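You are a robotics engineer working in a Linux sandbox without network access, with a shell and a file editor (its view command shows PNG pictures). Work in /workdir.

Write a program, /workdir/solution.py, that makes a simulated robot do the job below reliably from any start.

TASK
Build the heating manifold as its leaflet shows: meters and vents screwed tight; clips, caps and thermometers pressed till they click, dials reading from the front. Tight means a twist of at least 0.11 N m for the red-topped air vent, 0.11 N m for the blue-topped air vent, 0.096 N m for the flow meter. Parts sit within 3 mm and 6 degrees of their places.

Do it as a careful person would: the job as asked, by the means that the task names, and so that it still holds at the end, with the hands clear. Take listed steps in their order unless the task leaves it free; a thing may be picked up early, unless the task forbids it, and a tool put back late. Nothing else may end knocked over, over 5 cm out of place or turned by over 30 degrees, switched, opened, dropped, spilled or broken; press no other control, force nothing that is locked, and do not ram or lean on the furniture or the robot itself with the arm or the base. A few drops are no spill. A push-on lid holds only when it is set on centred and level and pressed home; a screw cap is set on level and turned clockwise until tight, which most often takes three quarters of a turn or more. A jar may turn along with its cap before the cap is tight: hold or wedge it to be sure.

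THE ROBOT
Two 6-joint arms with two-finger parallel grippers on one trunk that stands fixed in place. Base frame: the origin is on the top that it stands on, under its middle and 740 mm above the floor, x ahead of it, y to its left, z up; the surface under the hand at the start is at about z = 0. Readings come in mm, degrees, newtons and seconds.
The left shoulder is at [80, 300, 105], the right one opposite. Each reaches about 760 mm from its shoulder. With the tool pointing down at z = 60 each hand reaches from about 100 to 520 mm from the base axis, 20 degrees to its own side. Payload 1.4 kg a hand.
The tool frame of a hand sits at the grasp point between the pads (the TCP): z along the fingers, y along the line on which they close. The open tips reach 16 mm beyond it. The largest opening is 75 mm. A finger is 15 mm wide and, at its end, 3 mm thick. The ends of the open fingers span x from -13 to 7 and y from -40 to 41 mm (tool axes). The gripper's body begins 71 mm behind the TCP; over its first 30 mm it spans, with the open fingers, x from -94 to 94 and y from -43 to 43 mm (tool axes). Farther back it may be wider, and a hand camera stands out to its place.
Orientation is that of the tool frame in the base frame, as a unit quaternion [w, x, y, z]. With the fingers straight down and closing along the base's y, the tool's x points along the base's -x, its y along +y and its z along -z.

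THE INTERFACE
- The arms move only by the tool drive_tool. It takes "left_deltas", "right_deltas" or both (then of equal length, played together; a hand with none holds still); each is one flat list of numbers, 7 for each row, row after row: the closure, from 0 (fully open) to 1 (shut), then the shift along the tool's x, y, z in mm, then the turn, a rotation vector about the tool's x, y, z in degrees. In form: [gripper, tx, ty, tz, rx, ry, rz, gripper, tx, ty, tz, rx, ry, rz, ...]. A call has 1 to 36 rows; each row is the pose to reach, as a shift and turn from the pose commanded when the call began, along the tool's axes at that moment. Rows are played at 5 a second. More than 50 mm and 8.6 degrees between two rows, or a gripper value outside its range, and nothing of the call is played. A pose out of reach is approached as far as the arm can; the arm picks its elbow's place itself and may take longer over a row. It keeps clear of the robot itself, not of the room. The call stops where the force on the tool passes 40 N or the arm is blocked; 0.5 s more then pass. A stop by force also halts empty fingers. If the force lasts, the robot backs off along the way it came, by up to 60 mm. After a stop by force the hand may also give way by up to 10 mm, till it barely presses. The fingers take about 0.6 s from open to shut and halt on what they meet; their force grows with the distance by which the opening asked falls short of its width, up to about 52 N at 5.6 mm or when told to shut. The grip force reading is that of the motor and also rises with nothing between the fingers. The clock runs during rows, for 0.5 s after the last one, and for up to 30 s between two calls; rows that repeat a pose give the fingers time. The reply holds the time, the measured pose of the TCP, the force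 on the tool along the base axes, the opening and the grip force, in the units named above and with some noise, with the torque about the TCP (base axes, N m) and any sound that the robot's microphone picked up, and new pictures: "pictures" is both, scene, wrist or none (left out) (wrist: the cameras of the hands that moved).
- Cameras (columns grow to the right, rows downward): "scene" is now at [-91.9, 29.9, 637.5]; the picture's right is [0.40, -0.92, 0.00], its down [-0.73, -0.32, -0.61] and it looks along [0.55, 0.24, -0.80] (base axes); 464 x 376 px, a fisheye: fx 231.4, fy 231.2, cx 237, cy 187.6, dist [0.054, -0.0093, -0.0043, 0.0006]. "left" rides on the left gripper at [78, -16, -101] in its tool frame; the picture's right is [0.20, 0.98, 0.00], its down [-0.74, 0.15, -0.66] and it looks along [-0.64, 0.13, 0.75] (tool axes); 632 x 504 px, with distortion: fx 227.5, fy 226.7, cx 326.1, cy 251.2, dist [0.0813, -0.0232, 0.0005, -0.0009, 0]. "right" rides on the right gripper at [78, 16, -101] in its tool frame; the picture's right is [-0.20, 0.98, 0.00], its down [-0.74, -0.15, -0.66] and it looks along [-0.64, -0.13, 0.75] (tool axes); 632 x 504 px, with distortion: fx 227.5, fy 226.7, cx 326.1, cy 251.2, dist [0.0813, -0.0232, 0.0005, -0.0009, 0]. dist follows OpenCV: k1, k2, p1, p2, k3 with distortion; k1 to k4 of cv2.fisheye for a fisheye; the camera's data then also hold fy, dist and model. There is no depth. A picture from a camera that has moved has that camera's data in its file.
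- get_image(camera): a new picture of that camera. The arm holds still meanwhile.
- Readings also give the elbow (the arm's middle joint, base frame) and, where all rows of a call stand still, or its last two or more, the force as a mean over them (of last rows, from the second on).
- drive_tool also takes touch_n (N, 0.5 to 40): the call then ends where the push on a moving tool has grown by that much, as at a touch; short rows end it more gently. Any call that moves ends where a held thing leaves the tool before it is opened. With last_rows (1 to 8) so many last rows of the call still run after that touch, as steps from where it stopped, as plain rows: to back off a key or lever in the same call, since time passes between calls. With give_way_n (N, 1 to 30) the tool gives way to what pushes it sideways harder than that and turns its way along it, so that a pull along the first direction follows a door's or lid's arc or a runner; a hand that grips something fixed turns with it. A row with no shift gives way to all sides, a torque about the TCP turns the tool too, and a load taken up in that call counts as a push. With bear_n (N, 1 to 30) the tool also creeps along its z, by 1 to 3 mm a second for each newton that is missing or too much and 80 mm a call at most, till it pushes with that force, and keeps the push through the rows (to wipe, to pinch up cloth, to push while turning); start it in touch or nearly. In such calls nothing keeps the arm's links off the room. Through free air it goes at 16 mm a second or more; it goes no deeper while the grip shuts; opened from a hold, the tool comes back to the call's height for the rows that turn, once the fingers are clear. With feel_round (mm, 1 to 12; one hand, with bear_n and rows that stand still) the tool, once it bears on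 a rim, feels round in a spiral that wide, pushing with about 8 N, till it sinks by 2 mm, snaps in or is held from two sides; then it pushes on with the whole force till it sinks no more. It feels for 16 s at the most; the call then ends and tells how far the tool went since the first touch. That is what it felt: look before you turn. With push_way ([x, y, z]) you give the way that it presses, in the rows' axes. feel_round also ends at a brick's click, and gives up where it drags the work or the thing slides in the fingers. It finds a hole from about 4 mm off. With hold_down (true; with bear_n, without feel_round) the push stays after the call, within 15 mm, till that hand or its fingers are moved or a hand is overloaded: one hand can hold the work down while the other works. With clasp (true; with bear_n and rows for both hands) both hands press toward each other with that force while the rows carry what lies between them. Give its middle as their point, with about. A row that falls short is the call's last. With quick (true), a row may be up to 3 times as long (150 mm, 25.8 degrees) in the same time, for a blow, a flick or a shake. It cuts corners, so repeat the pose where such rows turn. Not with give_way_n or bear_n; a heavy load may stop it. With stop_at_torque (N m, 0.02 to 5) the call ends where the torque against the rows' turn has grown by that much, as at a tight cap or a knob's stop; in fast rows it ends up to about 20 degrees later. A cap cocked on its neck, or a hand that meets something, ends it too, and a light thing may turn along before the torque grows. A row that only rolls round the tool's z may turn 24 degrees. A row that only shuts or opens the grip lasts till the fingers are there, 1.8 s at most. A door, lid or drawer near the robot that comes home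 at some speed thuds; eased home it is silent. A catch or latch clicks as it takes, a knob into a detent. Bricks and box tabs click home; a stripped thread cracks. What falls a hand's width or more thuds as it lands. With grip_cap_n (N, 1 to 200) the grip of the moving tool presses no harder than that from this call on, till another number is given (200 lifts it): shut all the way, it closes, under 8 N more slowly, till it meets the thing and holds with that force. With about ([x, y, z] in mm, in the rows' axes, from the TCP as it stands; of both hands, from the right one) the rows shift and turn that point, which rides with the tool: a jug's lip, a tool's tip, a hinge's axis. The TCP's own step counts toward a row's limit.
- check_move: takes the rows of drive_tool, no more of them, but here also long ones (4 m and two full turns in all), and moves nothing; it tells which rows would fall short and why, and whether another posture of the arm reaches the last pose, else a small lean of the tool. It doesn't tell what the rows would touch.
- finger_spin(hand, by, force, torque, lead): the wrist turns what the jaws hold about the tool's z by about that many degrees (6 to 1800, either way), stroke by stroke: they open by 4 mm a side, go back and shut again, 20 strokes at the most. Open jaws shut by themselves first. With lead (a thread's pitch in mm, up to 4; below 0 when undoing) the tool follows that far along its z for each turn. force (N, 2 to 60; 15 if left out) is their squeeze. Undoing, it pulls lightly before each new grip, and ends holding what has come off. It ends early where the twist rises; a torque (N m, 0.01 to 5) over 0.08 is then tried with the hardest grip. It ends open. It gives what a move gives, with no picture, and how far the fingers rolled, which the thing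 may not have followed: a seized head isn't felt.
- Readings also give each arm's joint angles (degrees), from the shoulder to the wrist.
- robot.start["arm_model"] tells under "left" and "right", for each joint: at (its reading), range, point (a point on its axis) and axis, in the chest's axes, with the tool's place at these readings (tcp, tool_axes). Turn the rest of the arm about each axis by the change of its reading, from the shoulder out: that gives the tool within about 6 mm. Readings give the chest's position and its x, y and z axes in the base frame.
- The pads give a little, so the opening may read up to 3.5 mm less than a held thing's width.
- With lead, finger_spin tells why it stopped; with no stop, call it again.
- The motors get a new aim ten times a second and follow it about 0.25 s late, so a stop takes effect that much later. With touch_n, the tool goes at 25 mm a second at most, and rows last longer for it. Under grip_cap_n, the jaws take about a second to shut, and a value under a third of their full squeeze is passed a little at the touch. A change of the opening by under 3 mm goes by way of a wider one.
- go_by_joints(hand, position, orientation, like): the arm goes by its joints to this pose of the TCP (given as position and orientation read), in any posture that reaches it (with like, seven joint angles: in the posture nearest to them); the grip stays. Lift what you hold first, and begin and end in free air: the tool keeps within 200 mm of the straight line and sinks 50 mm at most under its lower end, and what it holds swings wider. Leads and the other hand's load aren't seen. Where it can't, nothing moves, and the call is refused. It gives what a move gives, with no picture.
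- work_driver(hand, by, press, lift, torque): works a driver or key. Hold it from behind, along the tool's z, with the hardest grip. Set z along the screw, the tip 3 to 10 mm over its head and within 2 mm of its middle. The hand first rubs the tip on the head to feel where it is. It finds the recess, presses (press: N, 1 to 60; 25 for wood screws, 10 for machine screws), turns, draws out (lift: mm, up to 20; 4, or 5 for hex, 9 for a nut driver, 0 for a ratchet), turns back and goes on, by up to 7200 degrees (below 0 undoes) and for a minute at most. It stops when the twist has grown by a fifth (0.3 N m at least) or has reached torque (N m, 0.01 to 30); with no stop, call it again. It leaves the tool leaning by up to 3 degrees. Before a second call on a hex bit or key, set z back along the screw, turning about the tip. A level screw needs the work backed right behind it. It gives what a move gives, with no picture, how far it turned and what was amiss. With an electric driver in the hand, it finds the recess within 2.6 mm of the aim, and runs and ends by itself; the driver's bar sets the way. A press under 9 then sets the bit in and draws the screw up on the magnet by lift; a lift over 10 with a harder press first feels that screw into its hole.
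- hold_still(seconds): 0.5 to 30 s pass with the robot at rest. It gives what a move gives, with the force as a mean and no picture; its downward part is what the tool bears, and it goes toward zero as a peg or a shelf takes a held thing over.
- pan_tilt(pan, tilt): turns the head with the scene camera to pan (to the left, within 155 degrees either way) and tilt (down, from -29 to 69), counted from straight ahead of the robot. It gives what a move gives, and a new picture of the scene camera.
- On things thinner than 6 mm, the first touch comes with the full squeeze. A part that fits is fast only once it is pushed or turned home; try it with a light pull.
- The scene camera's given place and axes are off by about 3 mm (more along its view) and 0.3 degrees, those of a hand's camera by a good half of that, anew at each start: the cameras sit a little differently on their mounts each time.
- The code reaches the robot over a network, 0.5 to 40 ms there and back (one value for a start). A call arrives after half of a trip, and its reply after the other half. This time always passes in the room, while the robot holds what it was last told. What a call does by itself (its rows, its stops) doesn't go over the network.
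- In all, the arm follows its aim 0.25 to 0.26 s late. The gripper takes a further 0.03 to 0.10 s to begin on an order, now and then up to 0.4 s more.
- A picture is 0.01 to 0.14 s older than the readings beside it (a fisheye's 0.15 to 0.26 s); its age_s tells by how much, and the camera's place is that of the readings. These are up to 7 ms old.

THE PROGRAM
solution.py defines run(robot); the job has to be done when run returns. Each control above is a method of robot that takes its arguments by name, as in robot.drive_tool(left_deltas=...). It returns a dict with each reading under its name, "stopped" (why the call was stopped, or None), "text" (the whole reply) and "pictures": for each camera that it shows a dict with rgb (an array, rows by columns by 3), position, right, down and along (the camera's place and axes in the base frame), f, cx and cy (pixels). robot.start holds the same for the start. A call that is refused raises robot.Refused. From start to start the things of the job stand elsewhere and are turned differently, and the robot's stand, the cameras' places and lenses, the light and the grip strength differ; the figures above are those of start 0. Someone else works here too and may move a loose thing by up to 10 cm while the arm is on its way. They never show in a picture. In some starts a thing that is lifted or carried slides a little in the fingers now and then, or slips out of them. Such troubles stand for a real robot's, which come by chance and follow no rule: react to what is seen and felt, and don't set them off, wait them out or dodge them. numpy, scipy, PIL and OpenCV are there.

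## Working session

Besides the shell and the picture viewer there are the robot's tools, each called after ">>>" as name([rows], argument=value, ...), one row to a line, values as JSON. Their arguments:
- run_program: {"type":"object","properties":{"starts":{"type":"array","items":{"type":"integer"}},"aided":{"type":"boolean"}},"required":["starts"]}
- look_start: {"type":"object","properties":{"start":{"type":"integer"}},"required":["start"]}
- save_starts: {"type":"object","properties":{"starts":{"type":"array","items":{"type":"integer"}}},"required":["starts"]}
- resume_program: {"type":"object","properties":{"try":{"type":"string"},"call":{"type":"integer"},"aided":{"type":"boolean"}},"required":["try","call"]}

Start 0 reads:
time: 0.0
left_position: [395.7, 296.8, 119.3]
left_orientation: [-0.016, -0.001, 1.0, -0.002]
left_wrist_force: [0.5, -0.6, -0.8]
left_torque: [0.01, 0.01, -0.02]
left_gripper_width: 74.7
left_grasp_force: 0.0
left_joint angles: [0.4, 25.9, 0.0, 74.3, 81.6, 89.8, 0.5]
left_elbow: [193.5, 297.9, 343.0]
right_position: [396.3, -297.4, 124.5]
right_orientation: [-0.017, 0.002, 1.0, 0.001]
right_wrist_force: [0.0, 0.2, 0.1]
right_torque: [0.01, 0.01, 0.04]
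right_gripper_width: 74.9
right_grasp_force: 0.1
right_joint angles: [0.3, 26.4, 0.0, 72.5, 83.1, 89.8, 0.5]
right_elbow: [197.5, -301.6, 343.3]
chest position: [0.0, -0.1, 105.0]
chest axes: [[1.0, 0.0, 0.0], [0.0, 1.0, 0.0], [0.0, 0.0, 1.0]]
head pan, tilt: [23.7, 52.7]
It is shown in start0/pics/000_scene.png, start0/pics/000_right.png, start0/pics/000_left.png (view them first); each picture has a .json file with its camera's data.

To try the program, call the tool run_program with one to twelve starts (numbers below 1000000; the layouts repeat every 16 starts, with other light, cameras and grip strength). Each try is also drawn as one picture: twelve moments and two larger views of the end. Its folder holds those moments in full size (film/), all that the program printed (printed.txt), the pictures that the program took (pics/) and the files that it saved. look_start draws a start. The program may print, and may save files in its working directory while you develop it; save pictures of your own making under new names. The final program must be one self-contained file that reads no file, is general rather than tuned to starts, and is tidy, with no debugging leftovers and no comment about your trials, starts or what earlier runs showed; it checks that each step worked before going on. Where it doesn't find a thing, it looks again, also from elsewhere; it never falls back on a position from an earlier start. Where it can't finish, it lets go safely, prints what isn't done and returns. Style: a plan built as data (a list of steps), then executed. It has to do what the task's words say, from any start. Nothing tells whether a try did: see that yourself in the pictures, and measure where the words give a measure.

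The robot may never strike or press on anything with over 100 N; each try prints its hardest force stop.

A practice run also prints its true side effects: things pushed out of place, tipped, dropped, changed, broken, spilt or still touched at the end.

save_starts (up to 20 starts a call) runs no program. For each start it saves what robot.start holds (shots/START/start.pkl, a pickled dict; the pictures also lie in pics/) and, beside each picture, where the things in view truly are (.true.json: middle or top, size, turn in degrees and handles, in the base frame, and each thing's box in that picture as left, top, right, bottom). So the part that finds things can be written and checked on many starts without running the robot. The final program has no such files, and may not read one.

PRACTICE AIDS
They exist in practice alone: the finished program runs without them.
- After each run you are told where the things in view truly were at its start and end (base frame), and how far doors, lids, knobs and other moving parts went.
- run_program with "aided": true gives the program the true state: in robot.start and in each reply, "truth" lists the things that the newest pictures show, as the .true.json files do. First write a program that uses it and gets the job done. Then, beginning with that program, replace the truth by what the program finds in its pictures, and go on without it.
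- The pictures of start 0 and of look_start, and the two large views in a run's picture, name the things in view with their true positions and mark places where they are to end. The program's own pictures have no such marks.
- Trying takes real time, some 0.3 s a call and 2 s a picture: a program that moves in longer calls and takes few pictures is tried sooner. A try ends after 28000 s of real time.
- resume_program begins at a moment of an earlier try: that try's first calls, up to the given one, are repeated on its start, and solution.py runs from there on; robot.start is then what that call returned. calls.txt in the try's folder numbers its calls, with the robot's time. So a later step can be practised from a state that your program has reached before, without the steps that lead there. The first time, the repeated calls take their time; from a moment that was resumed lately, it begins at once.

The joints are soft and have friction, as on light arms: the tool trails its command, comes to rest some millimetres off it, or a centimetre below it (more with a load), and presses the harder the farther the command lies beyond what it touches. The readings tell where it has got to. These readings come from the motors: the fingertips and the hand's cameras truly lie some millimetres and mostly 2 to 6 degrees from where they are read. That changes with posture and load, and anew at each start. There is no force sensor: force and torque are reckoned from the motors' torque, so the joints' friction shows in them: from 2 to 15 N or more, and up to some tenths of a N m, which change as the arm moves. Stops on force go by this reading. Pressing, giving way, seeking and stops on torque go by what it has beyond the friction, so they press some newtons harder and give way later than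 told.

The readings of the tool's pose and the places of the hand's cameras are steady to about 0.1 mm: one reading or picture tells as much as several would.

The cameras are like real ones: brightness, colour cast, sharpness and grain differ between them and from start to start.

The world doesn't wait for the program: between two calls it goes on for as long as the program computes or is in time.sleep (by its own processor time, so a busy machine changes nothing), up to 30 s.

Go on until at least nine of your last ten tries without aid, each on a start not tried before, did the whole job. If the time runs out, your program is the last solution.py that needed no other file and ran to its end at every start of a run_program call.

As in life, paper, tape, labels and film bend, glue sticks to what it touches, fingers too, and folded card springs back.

```bash
cd /workdir && ls -laR . | head -50 && cat start0/pics/*.json && nproc && free -g && python3 -V
```

```text
.:
total 16
drwxr-xr-x  4 agent agent 4096 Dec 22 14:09 .
drwxr-xr-x 22 root  root  4096 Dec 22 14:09 ..
drwxr-xr-x  2 agent agent 4096 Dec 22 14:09 pics
drwxr-xr-x  3 agent agent 4096 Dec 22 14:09 start0

./pics:
total 8
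drwxr-xr-x 2 agent agent 4096 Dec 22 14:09 .
drwxr-xr-x 4 agent agent 4096 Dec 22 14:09 ..

./start0:
total 12
drwxr-xr-x 3 agent agent 4096 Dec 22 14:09 .
drwxr-xr-x 4 agent agent 4096 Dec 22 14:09 ..
drwxr-xr-x 2 agent agent 4096 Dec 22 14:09 pics

./start0/pics:
total 1060
drwxr-xr-x 2 agent agent   4096 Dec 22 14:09 .
drwxr-xr-x 3 agent agent   4096 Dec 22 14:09 ..
-rw-r--r-- 1 agent agent    273 Jan  1  1970 000_left.json
-rw-r--r-- 1 agent agent 417469 Jan  1  1970 000_left.png
-rw-r--r-- 1 agent agent    277 Jan  1  1970 000_right.json
-rw-r--r-- 1 agent agent 372006 Jan  1  1970 000_right.png
-rw-r--r-- 1 agent agent    270 Jan  1  1970 000_scene.json
-rw-r--r-- 1 agent agent 271867 Jan  1  1970 000_scene.png
{"position": [321.1, 280.6, 223.4], "right": [-0.2051, 0.9788, 0.0019], "down": [0.7581, 0.1577, 0.6328], "along": [0.619, 0.1312, -0.7743], "f": 227.5, "cx": 326.1, "cy": 251.2, "fy": 226.7, "dist": [0.0813, -0.0232, 0.0005, -0.0009, 0], "model": "radial", "age_s": 0.092}{"position": [322.7, -281.7, 228.7], "right": [0.2049, 0.9787, -0.0057], "down": [0.7606, -0.1555, 0.6304], "along": [0.6161, -0.1335, -0.7763], "f": 227.5, "cx": 326.1, "cy": 251.2, "fy": 226.7, "dist": [0.0813, -0.0232, 0.0005, -0.0009, 0], "model": "radial", "age_s": 0.114}{"position": [-91.9, 29.9, 637.5], "right": [0.4024, -0.9155, 0.0], "down": [-0.7285, -0.3202, -0.6056], "along": [0.5544, 0.2437, -0.7958], "f": 231.4, "cx": 237.0, "cy": 187.6, "fy": 231.2, "dist": [0.054, -0.0093, -0.0043, 0.0006], "model": "fisheye", "age_s": 0.221}2
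               total        used        free      shared  buff/cache   available
Mem:               3           0           3           0           0           3
Swap:              0           0           0
Python 3.13.15
```

View /workdir/start0/pics/000_scene.png

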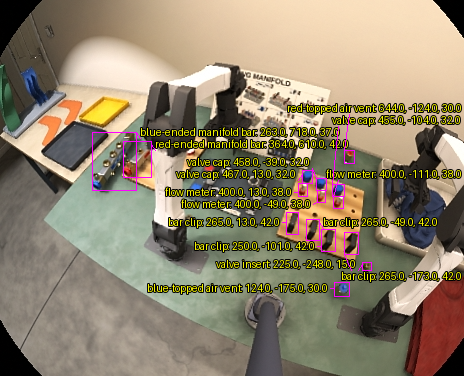

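View /workdir/start0/pics/000_right.png

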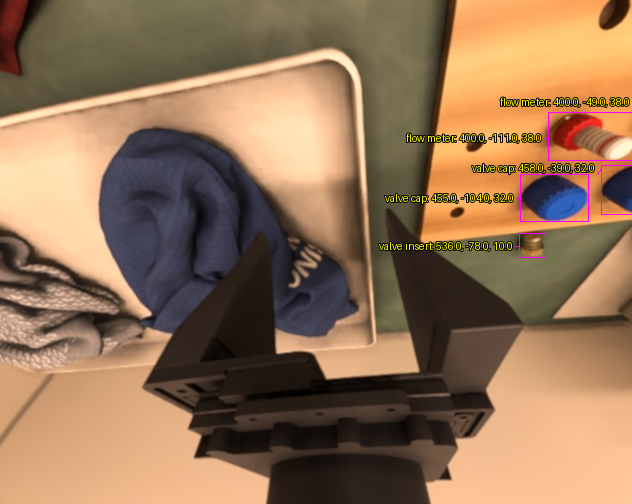

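View /workdir/start0/pics/000_left.png

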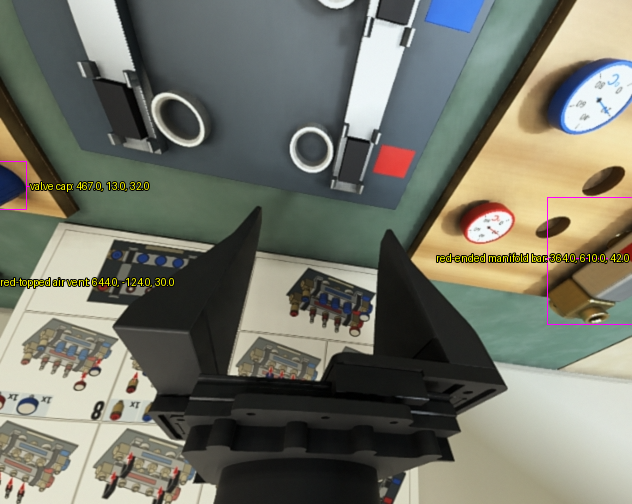

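>>> save_starts(starts=[0,1,2,3,4,5,6,7,8,9,10,11,12,13,14,15])

```text
shots/0: start.pkl, pics/000_scene.true.json, pics/000_right.true.json, pics/000_left.true.json
shots/1: start.pkl, pics/000_scene.true.json, pics/000_right.true.json, pics/000_left.true.json
shots/2: start.pkl, pics/000_scene.true.json, pics/000_right.true.json, pics/000_left.true.json
shots/3: start.pkl, pics/000_scene.true.json, pics/000_right.true.json, pics/000_left.true.json
shots/4: start.pkl, pics/000_scene.true.json, pics/000_right.true.json, pics/000_left.true.json
shots/5: start.pkl, pics/000_scene.true.json, pics/000_right.true.json, pics/000_left.true.json
shots/6: start.pkl, pics/000_scene.true.json, pics/000_right.true.json, pics/000_left.true.json
shots/7: start.pkl, pics/000_scene.true.json, pics/000_right.true.json, pics/000_left.true.json
shots/8: start.pkl, pics/000_scene.true.json, pics/000_right.true.json, pics/000_left.true.json
shots/9: start.pkl, pics/000_scene.true.json, pics/000_right.true.json, pics/000_left.true.json
shots/10: start.pkl, pics/000_scene.true.json, pics/000_right.true.json, pics/000_left.true.json
shots/11: start.pkl, pics/000_scene.true.json, pics/000_right.true.json, pics/000_left.true.json
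shots/12: start.pkl, pics/000_scene.true.json, pics/000_right.true.json, pics/000_left.true.json
shots/13: start.pkl, pics/000_scene.true.json, pics/000_right.true.json, pics/000_left.true.json
shots/14: start.pkl, pics/000_scene.true.json, pics/000_right.true.json, pics/000_left.true.json
shots/15: start.pkl, pics/000_scene.true.json, pics/000_right.true.json, pics/000_left.true.json
```

>>> look_start(start=1)

```text
time: 0.0
left_position: [397.3, 296.4, 111.5]
left_orientation: [-0.012, 0.0, 1.0, -0.003]
left_wrist_force: [0.4, -0.1, -0.5]
left_torque: [0.0, 0.0, 0.01]
left_gripper_width: 75.1
left_grasp_force: 0.1
left_joint angles: [0.4, 25.8, 0.0, 76.2, 79.4, 89.7, 0.4]
left_elbow: [195.1, 299.5, 344.7]
right_position: [395.8, -296.2, 119.8]
right_orientation: [-0.022, -0.002, 1.0, 0.004]
right_wrist_force: [0.3, -0.4, 0.5]
right_torque: [-0.02, 0.05, 0.03]
right_gripper_width: 75.0
right_grasp_force: 0.1
right_joint angles: [0.4, 26.7, 0.0, 73.2, 82.6, 89.5, 0.1]
right_elbow: [198.4, -299.9, 341.0]
chest position: [0.1, -0.0, 105.1]
chest axes: [[1.0, 0.0, 0.0], [0.0, 1.0, 0.0], [0.0, 0.0, 1.0]]
head pan, tilt: [11.5, 42.0]
pictures: runs/002_start1/pics/000_scene.png, runs/002_start1/pics/000_right.png, runs/002_start1/pics/000_left.png
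```

```bash
cd /workdir && ls -R shots/0 runs; cat shots/0/pics/000_scene.true.json; echo; cat shots/0/pics/000_left.true.json; echo; python3 -c "
import pickle
d=pickle.load(open('shots/0/start.pkl','rb'))
for k,v in d.items():
    if k=='pictures':
        for c,p in v.items(): print(c,{a:(b if a!='rgb' else b.shape) for a,b in p.items()})
    else: print(k,repr(v))
"; pip list 2>/dev/null
```

```text
runs:
002_start1

runs/002_start1:
pics

runs/002_start1/pics:
000_left.json
000_left.png
000_right.json
000_right.png
000_scene.json
000_scene.png

shots/0:
pics
start.pkl

shots/0/pics:
000_left.json
000_left.png
000_left.true.json
000_right.json
000_right.png
000_right.true.json
000_scene.json
000_scene.png
000_scene.true.json
{"time_s": 0.0, "things": [{"name": "red-ended manifold bar", "centre": [364.0, 610.0, 42.0], "size": [293.0, 34.0, 74.0], "yaw": 0.0, "tilt": 0, "foot_top_z": [5.0, 79.0], "box": [123, 141, 151, 177]}, {"name": "blue-ended manifold bar", "centre": [263.0, 718.0, 37.0], "size": [293.0, 34.0, 74.0], "yaw": 11.0, "tilt": 0, "foot_top_z": [0.0, 74.0], "box": [92, 132, 136, 190]}, {"name": "valve insert", "centre": [536.0, -78.0, 10.0], "size": [20.0, 20.0, 29.0], "yaw": -94.0, "tilt": 81, "foot_top_z": [-6.0, 26.0]}, {"name": "valve insert", "centre": [225.0, -248.0, 15.0], "size": [20.0, 20.0, 29.0], "yaw": -29.0, "tilt": 0, "foot_top_z": [0.0, 29.0], "box": [362, 262, 371, 270]}, {"name": "bar clip", "centre": [265.0, 13.0, 42.0], "size": [18.0, 45.0, 50.0], "yaw": -90.0, "tilt": 0, "foot_top_z": [17.0, 67.0], "box": [286, 212, 298, 234]}, {"name": "bar clip", "centre": [265.0, -49.0, 42.0], "size": [18.0, 45.0, 50.0], "yaw": -90.0, "tilt": 0, "foot_top_z": [17.0, 67.0], "box": [306, 219, 319, 240]}, {"name": "bar clip", "centre": [250.0, -101.0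, 42.0], "size": [18.0, 45.0, 50.0], "yaw": 91.0, "tilt": 0, "foot_top_z": [17.0, 67.0], "box": [321, 229, 335, 251]}, {"name": "bar clip", "centre": [265.0, -173.0, 42.0], "size": [18.0, 45.0, 50.0], "yaw": -90.0, "tilt": 0, "foot_top_z": [17.0, 67.0], "box": [344, 232, 358, 254]}, {"name": "flow meter", "centre": [400.0, 13.0, 38.0], "size": [21.0, 21.0, 57.0], "yaw": -90.0, "tilt": 0, "foot_top_z": [9.0, 66.0], "box": [298, 183, 307, 196]}, {"name": "flow meter", "centre": [400.0, -49.0, 38.0], "size": [21.0, 21.0, 57.0], "yaw": -90.0, "tilt": 0, "foot_top_z": [9.0, 66.0], "box": [317, 190, 325, 202]}, {"name": "flow meter", "centre": [400.0, -111.0, 38.0], "size": [21.0, 21.0, 57.0], "yaw": -90.0, "tilt": 0, "foot_top_z": [9.0, 66.0], "box": [333, 196, 343, 208]}, {"name": "valve cap", "centre": [467.0, 13.0, 32.0], "size": [33.0, 31.0, 30.0], "yaw": -90.0, "tilt": 0, "foot_top_z": [17.0, 47.0], "box": [302, 170, 312, 183]}, {"name": "valve cap", "centre": [458.0, -39.0, 32.0], "size": [33.0, 31.0, 30.0], "yaw": -56.0, "tilt": 0, "foot_top_z": [17.0, 47.0], "box": [316, 178, 326, 190]}, {"name": "valve cap", "centre": [455.0, -104.0, 32.0], "size": [33.0, 31.0, 30.0], "yaw": 100.0, "tilt": 0, "foot_top_z": [17.0, 47.0], "box": [332, 184, 344, 196]}, {"name": "red-topped air vent", "centre": [644.0, -124.0, 30.0], "size": [28.0, 28.0, 59.0], "yaw": 58.0, "tilt": 0, "foot_top_z": [0.0, 59.0], "box": [344, 150, 354, 163]}, {"name": "blue-topped air vent", "centre": [124.0, -175.0, 30.0], "size": [28.0, 28.0, 59.0], "yaw": -77.0, "tilt": 0, "foot_top_z": [0.0, 59.0], "box": [334, 282, 349, 296]}]}
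{"time_s": 0.0, "things": [{"name": "red-ended manifold bar", "centre": [364.0, 610.0, 42.0], "size": [293.0, 34.0, 74.0], "yaw": 0.0, "tilt": 0, "foot_top_z": [5.0, 79.0], "box": [547, 197, 667, 324]}, {"name": "blue-ended manifold bar", "centre": [263.0, 718.0, 37.0], "size": [293.0, 34.0, 74.0], "yaw": 11.0, "tilt": 0, "foot_top_z": [0.0, 74.0]}, {"name": "valve insert", "centre": [536.0, -78.0, 10.0], "size": [20.0, 20.0, 29.0], "yaw": -94.0, "tilt": 81, "foot_top_z": [-6.0, 26.0]}, {"name": "valve insert", "centre": [225.0, -248.0, 15.0], "size": [20.0, 20.0, 29.0], "yaw": -29.0, "tilt": 0, "foot_top_z": [0.0, 29.0]}, {"name": "bar clip", "centre": [265.0, 13.0, 42.0], "size": [18.0, 45.0, 50.0], "yaw": -90.0, "tilt": 0, "foot_top_z": [17.0, 67.0]}, {"name": "bar clip", "centre": [265.0, -49.0, 42.0], "size": [18.0, 45.0, 50.0], "yaw": -90.0, "tilt": 0, "foot_top_z": [17.0, 67.0]}, {"name": "bar clip", "centre": [250.0, -101.0, 42.0], "size": [18.0, 45.0, 50.0], "yaw": 91.0, "tilt": 0, "foot_top_z": [17.0, 67.0]}, {"name": "bar clip", "centre": [265.0, -173.0, 42.0], "size": [18.0, 45.0, 50.0], "yaw": -90.0, "tilt": 0, "foot_top_z": [17.0, 67.0]}, {"name": "flow meter", "centre": [400.0, 13.0, 38.0], "size": [21.0, 21.0, 57.0], "yaw": -90.0, "tilt": 0, "foot_top_z": [9.0, 66.0]}, {"name": "flow meter", "centre": [400.0, -49.0, 38.0], "size": [21.0, 21.0, 57.0], "yaw": -90.0, "tilt": 0, "foot_top_z": [9.0, 66.0]}, {"name": "flow meter", "centre": [400.0, -111.0, 38.0], "size": [21.0, 21.0, 57.0], "yaw": -90.0, "tilt": 0, "foot_top_z": [9.0, 66.0]}, {"name": "valve cap", "centre": [467.0, 13.0, 32.0], "size": [33.0, 31.0, 30.0], "yaw": -90.0, "tilt": 0, "foot_top_z": [17.0, 47.0], "box": [-17, 161, 26, 209]}, {"name": "valve cap", "centre": [458.0, -39.0, 32.0], "size":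 [33.0, 31.0, 30.0], "yaw": -56.0, "tilt": 0, "foot_top_z": [17.0, 47.0]}, {"name": "valve cap", "centre": [455.0, -104.0, 32.0], "size": [33.0, 31.0, 30.0], "yaw": 100.0, "tilt": 0, "foot_top_z": [17.0, 47.0]}, {"name": "red-topped air vent", "centre": [644.0, -124.0, 30.0], "size": [28.0, 28.0, 59.0], "yaw": 58.0, "tilt": 0, "foot_top_z": [0.0, 59.0], "box": [-17, 270, -1, 295]}, {"name": "blue-topped air vent", "centre": [124.0, -175.0, 30.0], "size": [28.0, 28.0, 59.0], "yaw": -77.0, "tilt": 0, "foot_top_z": [0.0, 59.0]}]}
stopped None
text 'time: 0.0\nleft_position: [395.7, 296.8, 119.3]\nleft_orientation: [-0.016, -0.001, 1.0, -0.002]\nleft_wrist_force: [0.5, -0.6, -0.8]\nleft_torque: [0.01, 0.01, -0.02]\nleft_gripper_width: 74.7\nleft_grasp_force: 0.0\nleft_joint angles: [0.4, 25.9, 0.0, 74.3, 81.6, 89.8, 0.5]\nleft_elbow: [193.5, 297.9, 343.0]\nright_position: [396.3, -297.4, 124.5]\nright_orientation: [-0.017, 0.002, 1.0, 0.001]\nright_wrist_force: [0.0, 0.2, 0.1]\nright_torque: [0.01, 0.01, 0.04]\nright_gripper_width: 74.9\nright_grasp_force: 0.1\nright_joint angles: [0.3, 26.4, 0.0, 72.5, 83.1, 89.8, 0.5]\nright_elbow: [197.5, -301.6, 343.3]\nchest position: [0.0, -0.1, 105.0]\nchest axes: [[1.0, 0.0, 0.0], [0.0, 1.0, 0.0], [0.0, 0.0, 1.0]]\nhead pan, tilt: [23.7, 52.7]'
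time 0.0
left_position [395.7, 296.8, 119.3]
left_orientation [-0.016, -0.001, 1.0, -0.002]
left_wrist_force [0.5, -0.6, -0.8]
left_torque [0.01, 0.01, -0.02]
left_gripper_width 74.7
left_grasp_force 0.0
left_joint angles [0.4, 25.9, 0.0, 74.3, 81.6, 89.8, 0.5]
left_elbow [193.5, 297.9, 343.0]
right_position [396.3, -297.4, 124.5]
right_orientation [-0.017, 0.002, 1.0, 0.001]
right_wrist_force [0.0, 0.2, 0.1]
right_torque [0.01, 0.01, 0.04]
right_gripper_width 74.9
right_grasp_force 0.1
right_joint angles [0.3, 26.4, 0.0, 72.5, 83.1, 89.8, 0.5]
right_elbow [197.5, -301.6, 343.3]
chest position [0.0, -0.1, 105.0]
chest axes [[1.0, 0.0, 0.0], [0.0, 1.0, 0.0], [0.0, 0.0, 1.0]]
head pan, tilt [23.7, 52.7]
scene {'position': array([-91.9,  29.9, 637.5]), 'right': array([ 0.4024, -0.9155,  0.    ]), 'down': array([-0.7285, -0.3202, -0.6056]), 'along': array([ 0.5544,  0.2437, -0.7958]), 'f': 231.4, 'cx': 237.0, 'cy': 187.6, 'fy': 231.2, 'dist': array([ 0.054 , -0.0093, -0.0043,  0.0006]), 'model': 'fisheye', 'age_s': 0.221, 'rgb': (376, 464, 3)}
right {'position': array([ 322.7, -281.7,  228.7]), 'right': array([ 0.2049,  0.9787, -0.0057]), 'down': array([ 0.7606, -0.1555,  0.6304]), 'along': array([ 0.6161, -0.1335, -0.7763]), 'f': 227.5, 'cx': 326.1, 'cy': 251.2, 'fy': 226.7, 'dist': array([ 0.0813, -0.0232,  0.0005, -0.0009,  0.    ]), 'model': 'radial', 'age_s': 0.114, 'rgb': (504, 632, 3)}
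left {'position': array([321.1, 280.6, 223.4]), 'right': array([-0.2051,  0.9788,  0.0019]), 'down': array([0.7581, 0.1577, 0.6328]), 'along': array([ 0.619 ,  0.1312, -0.7743]), 'f': 227.5, 'cx': 326.1, 'cy': 251.2, 'fy': 226.7, 'dist': array([ 0.0813, -0.0232,  0.0005, -0.0009,  0.    ]), 'model': 'radial', 'age_s': 0.092, 'rgb': (504, 632, 3)}
arm_model {'left': {'at': [0.39, 25.88, 0.0, 74.35, 81.55, 89.78, 0.45], 'range': [[-148.0, 173.0], [-88.0, 118.0], [0.0, 0.0], [2.0, 175.0], [-88.0, 88.0], [2.0, 178.0], [-118.0, 118.0]], 'point': [[60.0, 300.0, -40.9], [80.0, 299.8, 0.0], [80.0, 299.8, 0.0], [195.2, 299.0, 237.6], [447.0, 297.3, 253.1], [484.2, 297.1, 177.9], [443.6, 297.2, 143.9]], 'axis': [[0.0, 0.0, -1.0], [0.0069, 1.0, 0.0], [0.0, 0.0, 0.0], [0.0069, 1.0, 0.0], [0.0069, 1.0, 0.0], [0.9995, -0.0069, -0.0311], [0.0311, 0.0036, 0.9995]], 'slides': [False, False, False, False, False, False, False], 'tcp': [395.5, 296.7, 14.3], 'tool_axes': [[-0.9995, -0.001, 0.0311], [-0.0012, 1.0, -0.0036], [-0.0311, -0.0036, -0.9995]]}, 'right': {'at': [0.29, 26.42, 0.0, 72.47, 83.11, 89.84, 0.5], 'range': [[-148.0, 173.0], [-88.0, 118.0], [0.0, 0.0], [2.0, 175.0], [-88.0, 88.0], [2.0, 178.0], [-118.0, 118.0]], 'point': [[60.0, -300.0, -40.9], [80.0, -299.9, 0.0], [80.0, -299.9, 0.0], [197.5, -299.3, 236.5], [448.8, -298.0, 257.9], [485.7, -297.9, 182.6], [445.0, -298.0, 148.7]], 'axis': [[0.0, 0.0, 1.0], [-0.005, 1.0, 0.0], [0.0, 0.0, 0.0], [-0.005, 1.0, 0.0], [-0.005, 1.0, 0.0], [-0.9994, -0.005, 0.0348], [-0.0348, 0.0027, -0.9994]], 'slides': [False, False, False, False, False, False, False], 'tcp': [396.4, -297.5, 19.3], 'tool_axes': [[-0.9994, 0.0037, 0.0348], [0.0038, 1.0, 0.0025], [-0.0348, 0.0027, -0.9994]]}}
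```

View /workdir/runs/002_start1/pics/000_scene.png

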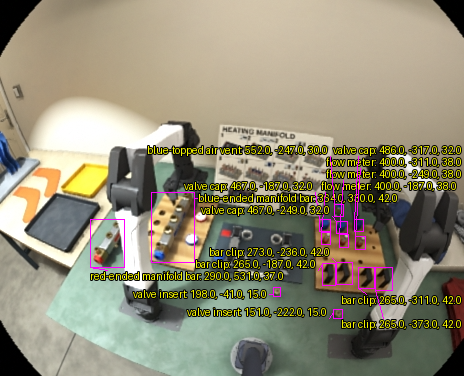

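```bash
cd /workdir && mkdir -p dev tmp && cat > dev/mont.py <<'E'
import pickle, numpy as np, cv2, json
ims=[]
for s in range(16):
    d=pickle.load(open(f'shots/{s}/start.pkl','rb'))
    im=d['pictures']['scene']['rgb'][:,:,::-1].copy()
    im=cv2.resize(im,None,fx=2,fy=2,interpolation=cv2.INTER_CUBIC)
    cv2.putText(im,str(s),(10,40),0,1.4,(0,255,255),2)
    ims.append(im)
for k in range(4):
    a=ims[4*k:4*k+4]
    cv2.imwrite(f'tmp/sc{k}.png',np.vstack([np.hstack(a[:2]),np.hstack(a[2:])]))
for s in range(16):
    t=json.load(open(f'shots/{s}/pics/000_scene.true.json'))
    d=pickle.load(open(f'shots/{s}/start.pkl','rb'))
    print('START',s,d['head pan, tilt'],d['pictures']['scene']['position'],d['pictures']['scene']['f'],d['pictures']['left']['f'])
    print('  '+'; '.join(f"{x['name'].replace(' manifold','').replace('-topped air','')[:14]} {int(x['centre'][0])},{int(x['centre'][1])},{int(x['centre'][2])} y{int(x['yaw'])}"+(f" T{x['tilt']}" if x['tilt'] else '') for x in t['things']))
E
python3 dev/mont.py; python3 -c "import cv2,scipy,numpy;print(cv2.__version__,scipy.__version__,numpy.__version__)"; python3 -c "import matplotlib" ; python3 -c "import torch"; python3 -c "import mujoco"; which gcc
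```

```text
START 0 [23.7, 52.7] [-91.9  29.9 637.5] 231.4 227.5
  red-ended bar 364,610,42 y0; blue-ended bar 263,718,37 y11; valve insert 536,-78,10 y-94 T81; valve insert 225,-248,15 y-29; bar clip 265,13,42 y-90; bar clip 265,-49,42 y-90; bar clip 250,-101,42 y91; bar clip 265,-173,42 y-90; flow meter 400,13,38 y-90; flow meter 400,-49,38 y-90; flow meter 400,-111,38 y-90; valve cap 467,13,32 y-90; valve cap 458,-39,32 y-56; valve cap 455,-104,32 y100; red vent 644,-124,30 y58; blue vent 124,-175,30 y-77
START 1 [11.5, 42.0] [-78.1  16.7 652.3] 231.4 227.5
  red-ended bar 290,531,37 y-1; blue-ended bar 364,330,42 y0; valve insert 151,-222,15 y-120; valve insert 198,-41,15 y-177; bar clip 265,-187,42 y-90; bar clip 273,-236,42 y-81; bar clip 265,-311,42 y-90; bar clip 265,-373,42 y-90; flow meter 400,-187,38 y-90; flow meter 400,-249,38 y-90; flow meter 400,-311,38 y-90; valve cap 467,-187,32 y-90; valve cap 467,-249,32 y-90; valve cap 486,-317,32 y86; red vent 279,-465,14 y10 T90; blue vent 552,-247,30 y91
START 2 [-10.2, 43.8] [-79.  -14.7 649.8] 231.4 227.5
  red-ended bar 349,306,42 y2; blue-ended bar 351,226,42 y2; valve insert 166,-218,15 y-180; valve insert 196,-306,15 y-34; valve insert 162,-443,15 y-163; bar clip 265,-287,42 y-90; bar clip 265,-349,42 y-90; bar clip 265,-411,42 y-90; bar clip 245,-478,42 y-121; flow meter 400,-287,38 y-90; flow meter 400,-349,38 y-90; flow meter 400,-411,38 y-90; valve cap 467,-287,32 y-90; valve cap 448,-348,32 y-17; valve cap 467,-411,32 y-90; red vent 115,-520,30 y68
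START 3 [-3.6, 68.8] [-104.2   -3.5  619.1] 231.4 227.5
  red-ended bar 394,466,37 y9; blue-ended bar 357,327,42 y-3; valve insert 289,-424,15 y85; valve insert 602,-415,15 y-136; bar clip 265,-187,42 y-90; bar clip 285,-237,42 y-95; bar clip 265,-311,42 y-90; bar clip 280,-359,42 y-52; flow meter 400,-187,38 y-90; flow meter 400,-249,38 y-90; flow meter 400,-311,38 y-90; valve cap 467,-187,32 y-90; valve cap 467,-249,32 y-90; valve cap 467,-311,32 y-90; red vent 154,-229,30 y-178; blue vent 575,-329,30 y85
START 4 [-2.5, 58.0] [-91.2  -3.  630.9] 231.4 227.5
  red-ended bar 356,479,42 y-1; blue-ended bar 355,399,42 y-1; valve insert 200,-175,15 y146; valve insert 279,-414,15 y89; bar clip 276,-129,42 y164; bar clip 265,-199,42 y-90; bar clip 265,-261,42 y-90; bar clip 265,-323,42 y-90; flow meter 400,-137,38 y-90; flow meter 400,-199,38 y-90; flow meter 400,-261,38 y-90; valve cap 485,-131,32 y-94; valve cap 467,-199,32 y-90; valve cap 467,-261,32 y-90; red vent 483,-58,30 y158; blue vent 153,-199,30 y68
START 5 [22.7, 55.5] [-93.9  27.6 634. ] 231.4 227.5
  red-ended bar 319,464,42 y13; blue-ended bar 337,386,42 y13; valve insert 475,179,15 y35; valve insert 554,-262,15 y172; valve insert 485,-23,15 y-145; bar clip 265,-137,42 y-90; bar clip 247,-192,42 y56; bar clip 265,-261,42 y-90; bar clip 251,-381,23 y-175 T90; flow meter 400,-137,38 y-90; flow meter 400,-199,38 y-90; flow meter 400,-261,38 y-90; valve cap 467,-137,32 y-90; valve cap 467,-199,32 y-90; valve cap 467,-261,32 y-90; red vent 569,-203,30 y-146
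START 6 [20.4, 56.9] [-94.3  24.4 632.3] 231.4 227.5
  red-ended bar 359,704,37 y54; blue-ended bar 364,530,42 y0; valve insert 208,105,15 y-118; valve insert 566,-42,15 y49; valve insert 138,-172,15 y86; bar clip 265,13,42 y-90; bar clip 265,-49,42 y-90; bar clip 248,-97,42 y-152; bar clip 265,-173,42 y-90; flow meter 400,13,38 y-90; flow meter 400,-49,38 y-90; flow meter 400,-111,38 y-90; valve cap 453,10,32 y133; valve cap 467,-49,32 y-90; valve cap 467,-111,32 y-90; red vent 638,-41,30 y-134
START 7 [7.5, 68.8] [-104.6    7.3  619.1] 231.4 227.5
  red-ended bar 341,613,42 y2; blue-ended bar 343,533,42 y2; valve insert 139,159,15 y-66; valve insert 202,121,15 y-38; bar clip 265,13,42 y-90; bar clip 265,-49,42 y-90; bar clip 263,-95,42 y95; bar clip 257,-168,42 y20; flow meter 400,13,38 y-90; flow meter 400,-49,38 y-90; flow meter 400,-111,38 y-90; valve cap 467,13,32 y-90; valve cap 454,-57,32 y-29; valve cap 467,-111,32 y-90; red vent 198,-35,30 y-10; blue vent 171,-198,30 y68
START 8 [28.0, 50.3] [-92.2  36.1 640.8] 231.4 227.5
  red-ended bar 336,604,42 y2; blue-ended bar 338,524,42 y2; valve insert 457,138,15 y-93; valve insert 363,-231,15 y-3; bar clip 247,5,42 y143; bar clip 265,-49,42 y-90; bar clip 261,-99,42 y-99; bar clip 265,-173,42 y-90; flow meter 400,13,38 y-90; flow meter 400,-49,38 y-90; flow meter 400,-111,38 y-90; valve cap 467,13,32 y-90; valve cap 467,-49,32 y-90; valve cap 467,-111,32 y-90; red vent 603,-127,30 y135; blue vent 145,-164,30 y-23
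START 9 [8.4, 51.6] [-85.3  11.  639.1] 231.4 227.5
  red-ended bar 338,528,42 y0; blue-ended bar 339,448,42 y0; valve insert 229,-362,15 y164; bar clip 248,-84,42 y67; bar clip 265,-149,42 y-90; bar clip 263,-194,42 y175; bar clip 265,-273,42 y-90; flow meter 400,-87,38 y-90; flow meter 400,-149,38 y-90; flow meter 400,-211,38 y-90; valve cap 467,-87,32 y-90; valve cap 467,-149,32 y-90; valve cap 467,-211,32 y-90; red vent 569,-125,30 y-139; blue vent 565,-263,14 y90 T90; dial thermomet 390,370,22 y-90
START 10 [39.3, 57.0] [-105.9   44.4  632.1] 231.4 227.5
  red-ended bar 375,686,37 y153; blue-ended bar 337,524,42 y3; valve insert 163,-23,15 y-125; valve insert 580,-25,15 y146; valve insert 335,-111,20 y-90; bar clip 265,13,42 y-90; bar clip 265,-49,42 y-90; bar clip 265,-111,42 y-90; bar clip 265,-173,42 y-90; flow meter 400,13,38 y-90; flow meter 400,-49,38 y-90; flow meter 400,-111,38 y-90; valve cap 467,-4,32 y179; valve cap 467,-49,32 y-90; valve cap 479,-111,32 y165; red vent 196,-104,30 y156
START 11 [36.3, 61.5] [-107.7   38.4  626.9] 231.4 227.5
  red-ended bar 296,701,37 y143; blue-ended bar 301,530,42 y5; valve insert 196,-258,15 y173; valve insert 426,301,15 y43; valve insert 51,-162,15 y-47; bar clip 215,13,42 y-90; bar clip 215,-49,42 y-90; bar clip 215,-111,42 y-90; bar clip 197,-166,42 y-55; flow meter 350,13,38 y-90; flow meter 350,-49,38 y-90; flow meter 350,-111,38 y-90; valve cap 417,13,32 y-90; valve cap 417,-49,32 y-90; valve cap 417,-111,32 y-90; red vent 587,-122,30 y-89
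START 12 [34.5, 53.0] [-98.9  42.  637.2] 231.4 227.5
  red-ended bar 331,630,42 y4; blue-ended bar 336,550,42 y4; valve insert 469,-236,15 y95; valve insert 598,-68,15 y174; valve insert 540,-197,15 y36; bar clip 265,13,42 y-90; bar clip 282,-44,42 y113; bar clip 265,-111,42 y-90; bar clip 279,-180,42 y32; flow meter 400,13,38 y-90; flow meter 400,-49,38 y-90; flow meter 400,-111,38 y-90; valve cap 467,13,32 y-90; valve cap 467,-49,32 y-90; valve cap 467,-111,32 y-90; red vent 556,-141,30 y-80
START 13 [11.3, 49.1] [-83.6  15.2 642.4] 231.4 227.5
  red-ended bar 352,608,42 y-5; blue-ended bar 345,528,42 y-5; valve insert 558,-101,15 y-33; valve insert 155,62,15 y-94; valve insert 378,57,15 y116; bar clip 265,13,42 y-90; bar clip 265,-49,42 y-90; bar clip 284,-125,42 y-93; bar clip 265,-173,42 y-90; flow meter 400,13,38 y-90; flow meter 400,-49,38 y-90; flow meter 400,-111,38 y-90; valve cap 467,13,32 y-90; valve cap 467,-49,32 y-90; valve cap 467,-111,32 y-90; red vent 106,-161,30 y-140
START 14 [19.8, 38.5] [-79.1  29.2 657.5] 231.4 227.5
  red-ended bar 336,511,42 y2; blue-ended bar 339,431,42 y2; valve insert 161,-243,15 y172; valve insert 335,-149,20 y-90; valve insert 372,-321,15 y176; bar clip 265,-87,42 y-90; bar clip 265,-149,42 y-90; bar clip 265,-211,42 y-90; bar clip 265,-273,42 y-90; flow meter 400,-87,38 y-90; flow meter 400,-149,38 y-90; flow meter 400,-211,38 y-90; valve cap 467,-87,32 y-90; valve cap 467,-149,32 y-90; valve cap 485,-214,32 y-1; red vent 260,-350,30 y-81
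START 15 [24.0, 58.4] [-97.4  27.8 630.4] 231.4 227.5
  red-ended bar 199,630,37 y-5; blue-ended bar 314,480,42 y0; valve insert 537,-84,15 y6; valve insert 425,60,15 y105; bar clip 215,-37,42 y-90; bar clip 215,-99,42 y-90; bar clip 215,-161,42 y-90; bar clip 230,-217,42 y-151; flow meter 350,-37,38 y-90; flow meter 350,-99,38 y-90; flow meter 350,-161,38 y-90; valve cap 417,-37,32 y-90; valve cap 417,-99,32 y-90; valve cap 417,-161,32 y-90; red vent 502,-137,30 y121; blue vent 489,-272,30 y-109
4.12.0 1.16.1 2.3.5Traceback (most recent call last):
  File "<string>", line 1, in <module>
    import matplotlib
ModuleNotFoundError: No module named 'matplotlib'
Traceback (most recent call last):
  File "<string>", line 1, in <module>
    import torch
ModuleNotFoundError: No module named 'torch'
which: no gcc in (/usr/local/sbin:/usr/local/bin:/usr/sbin:/usr/bin:/sbin:/bin)
```

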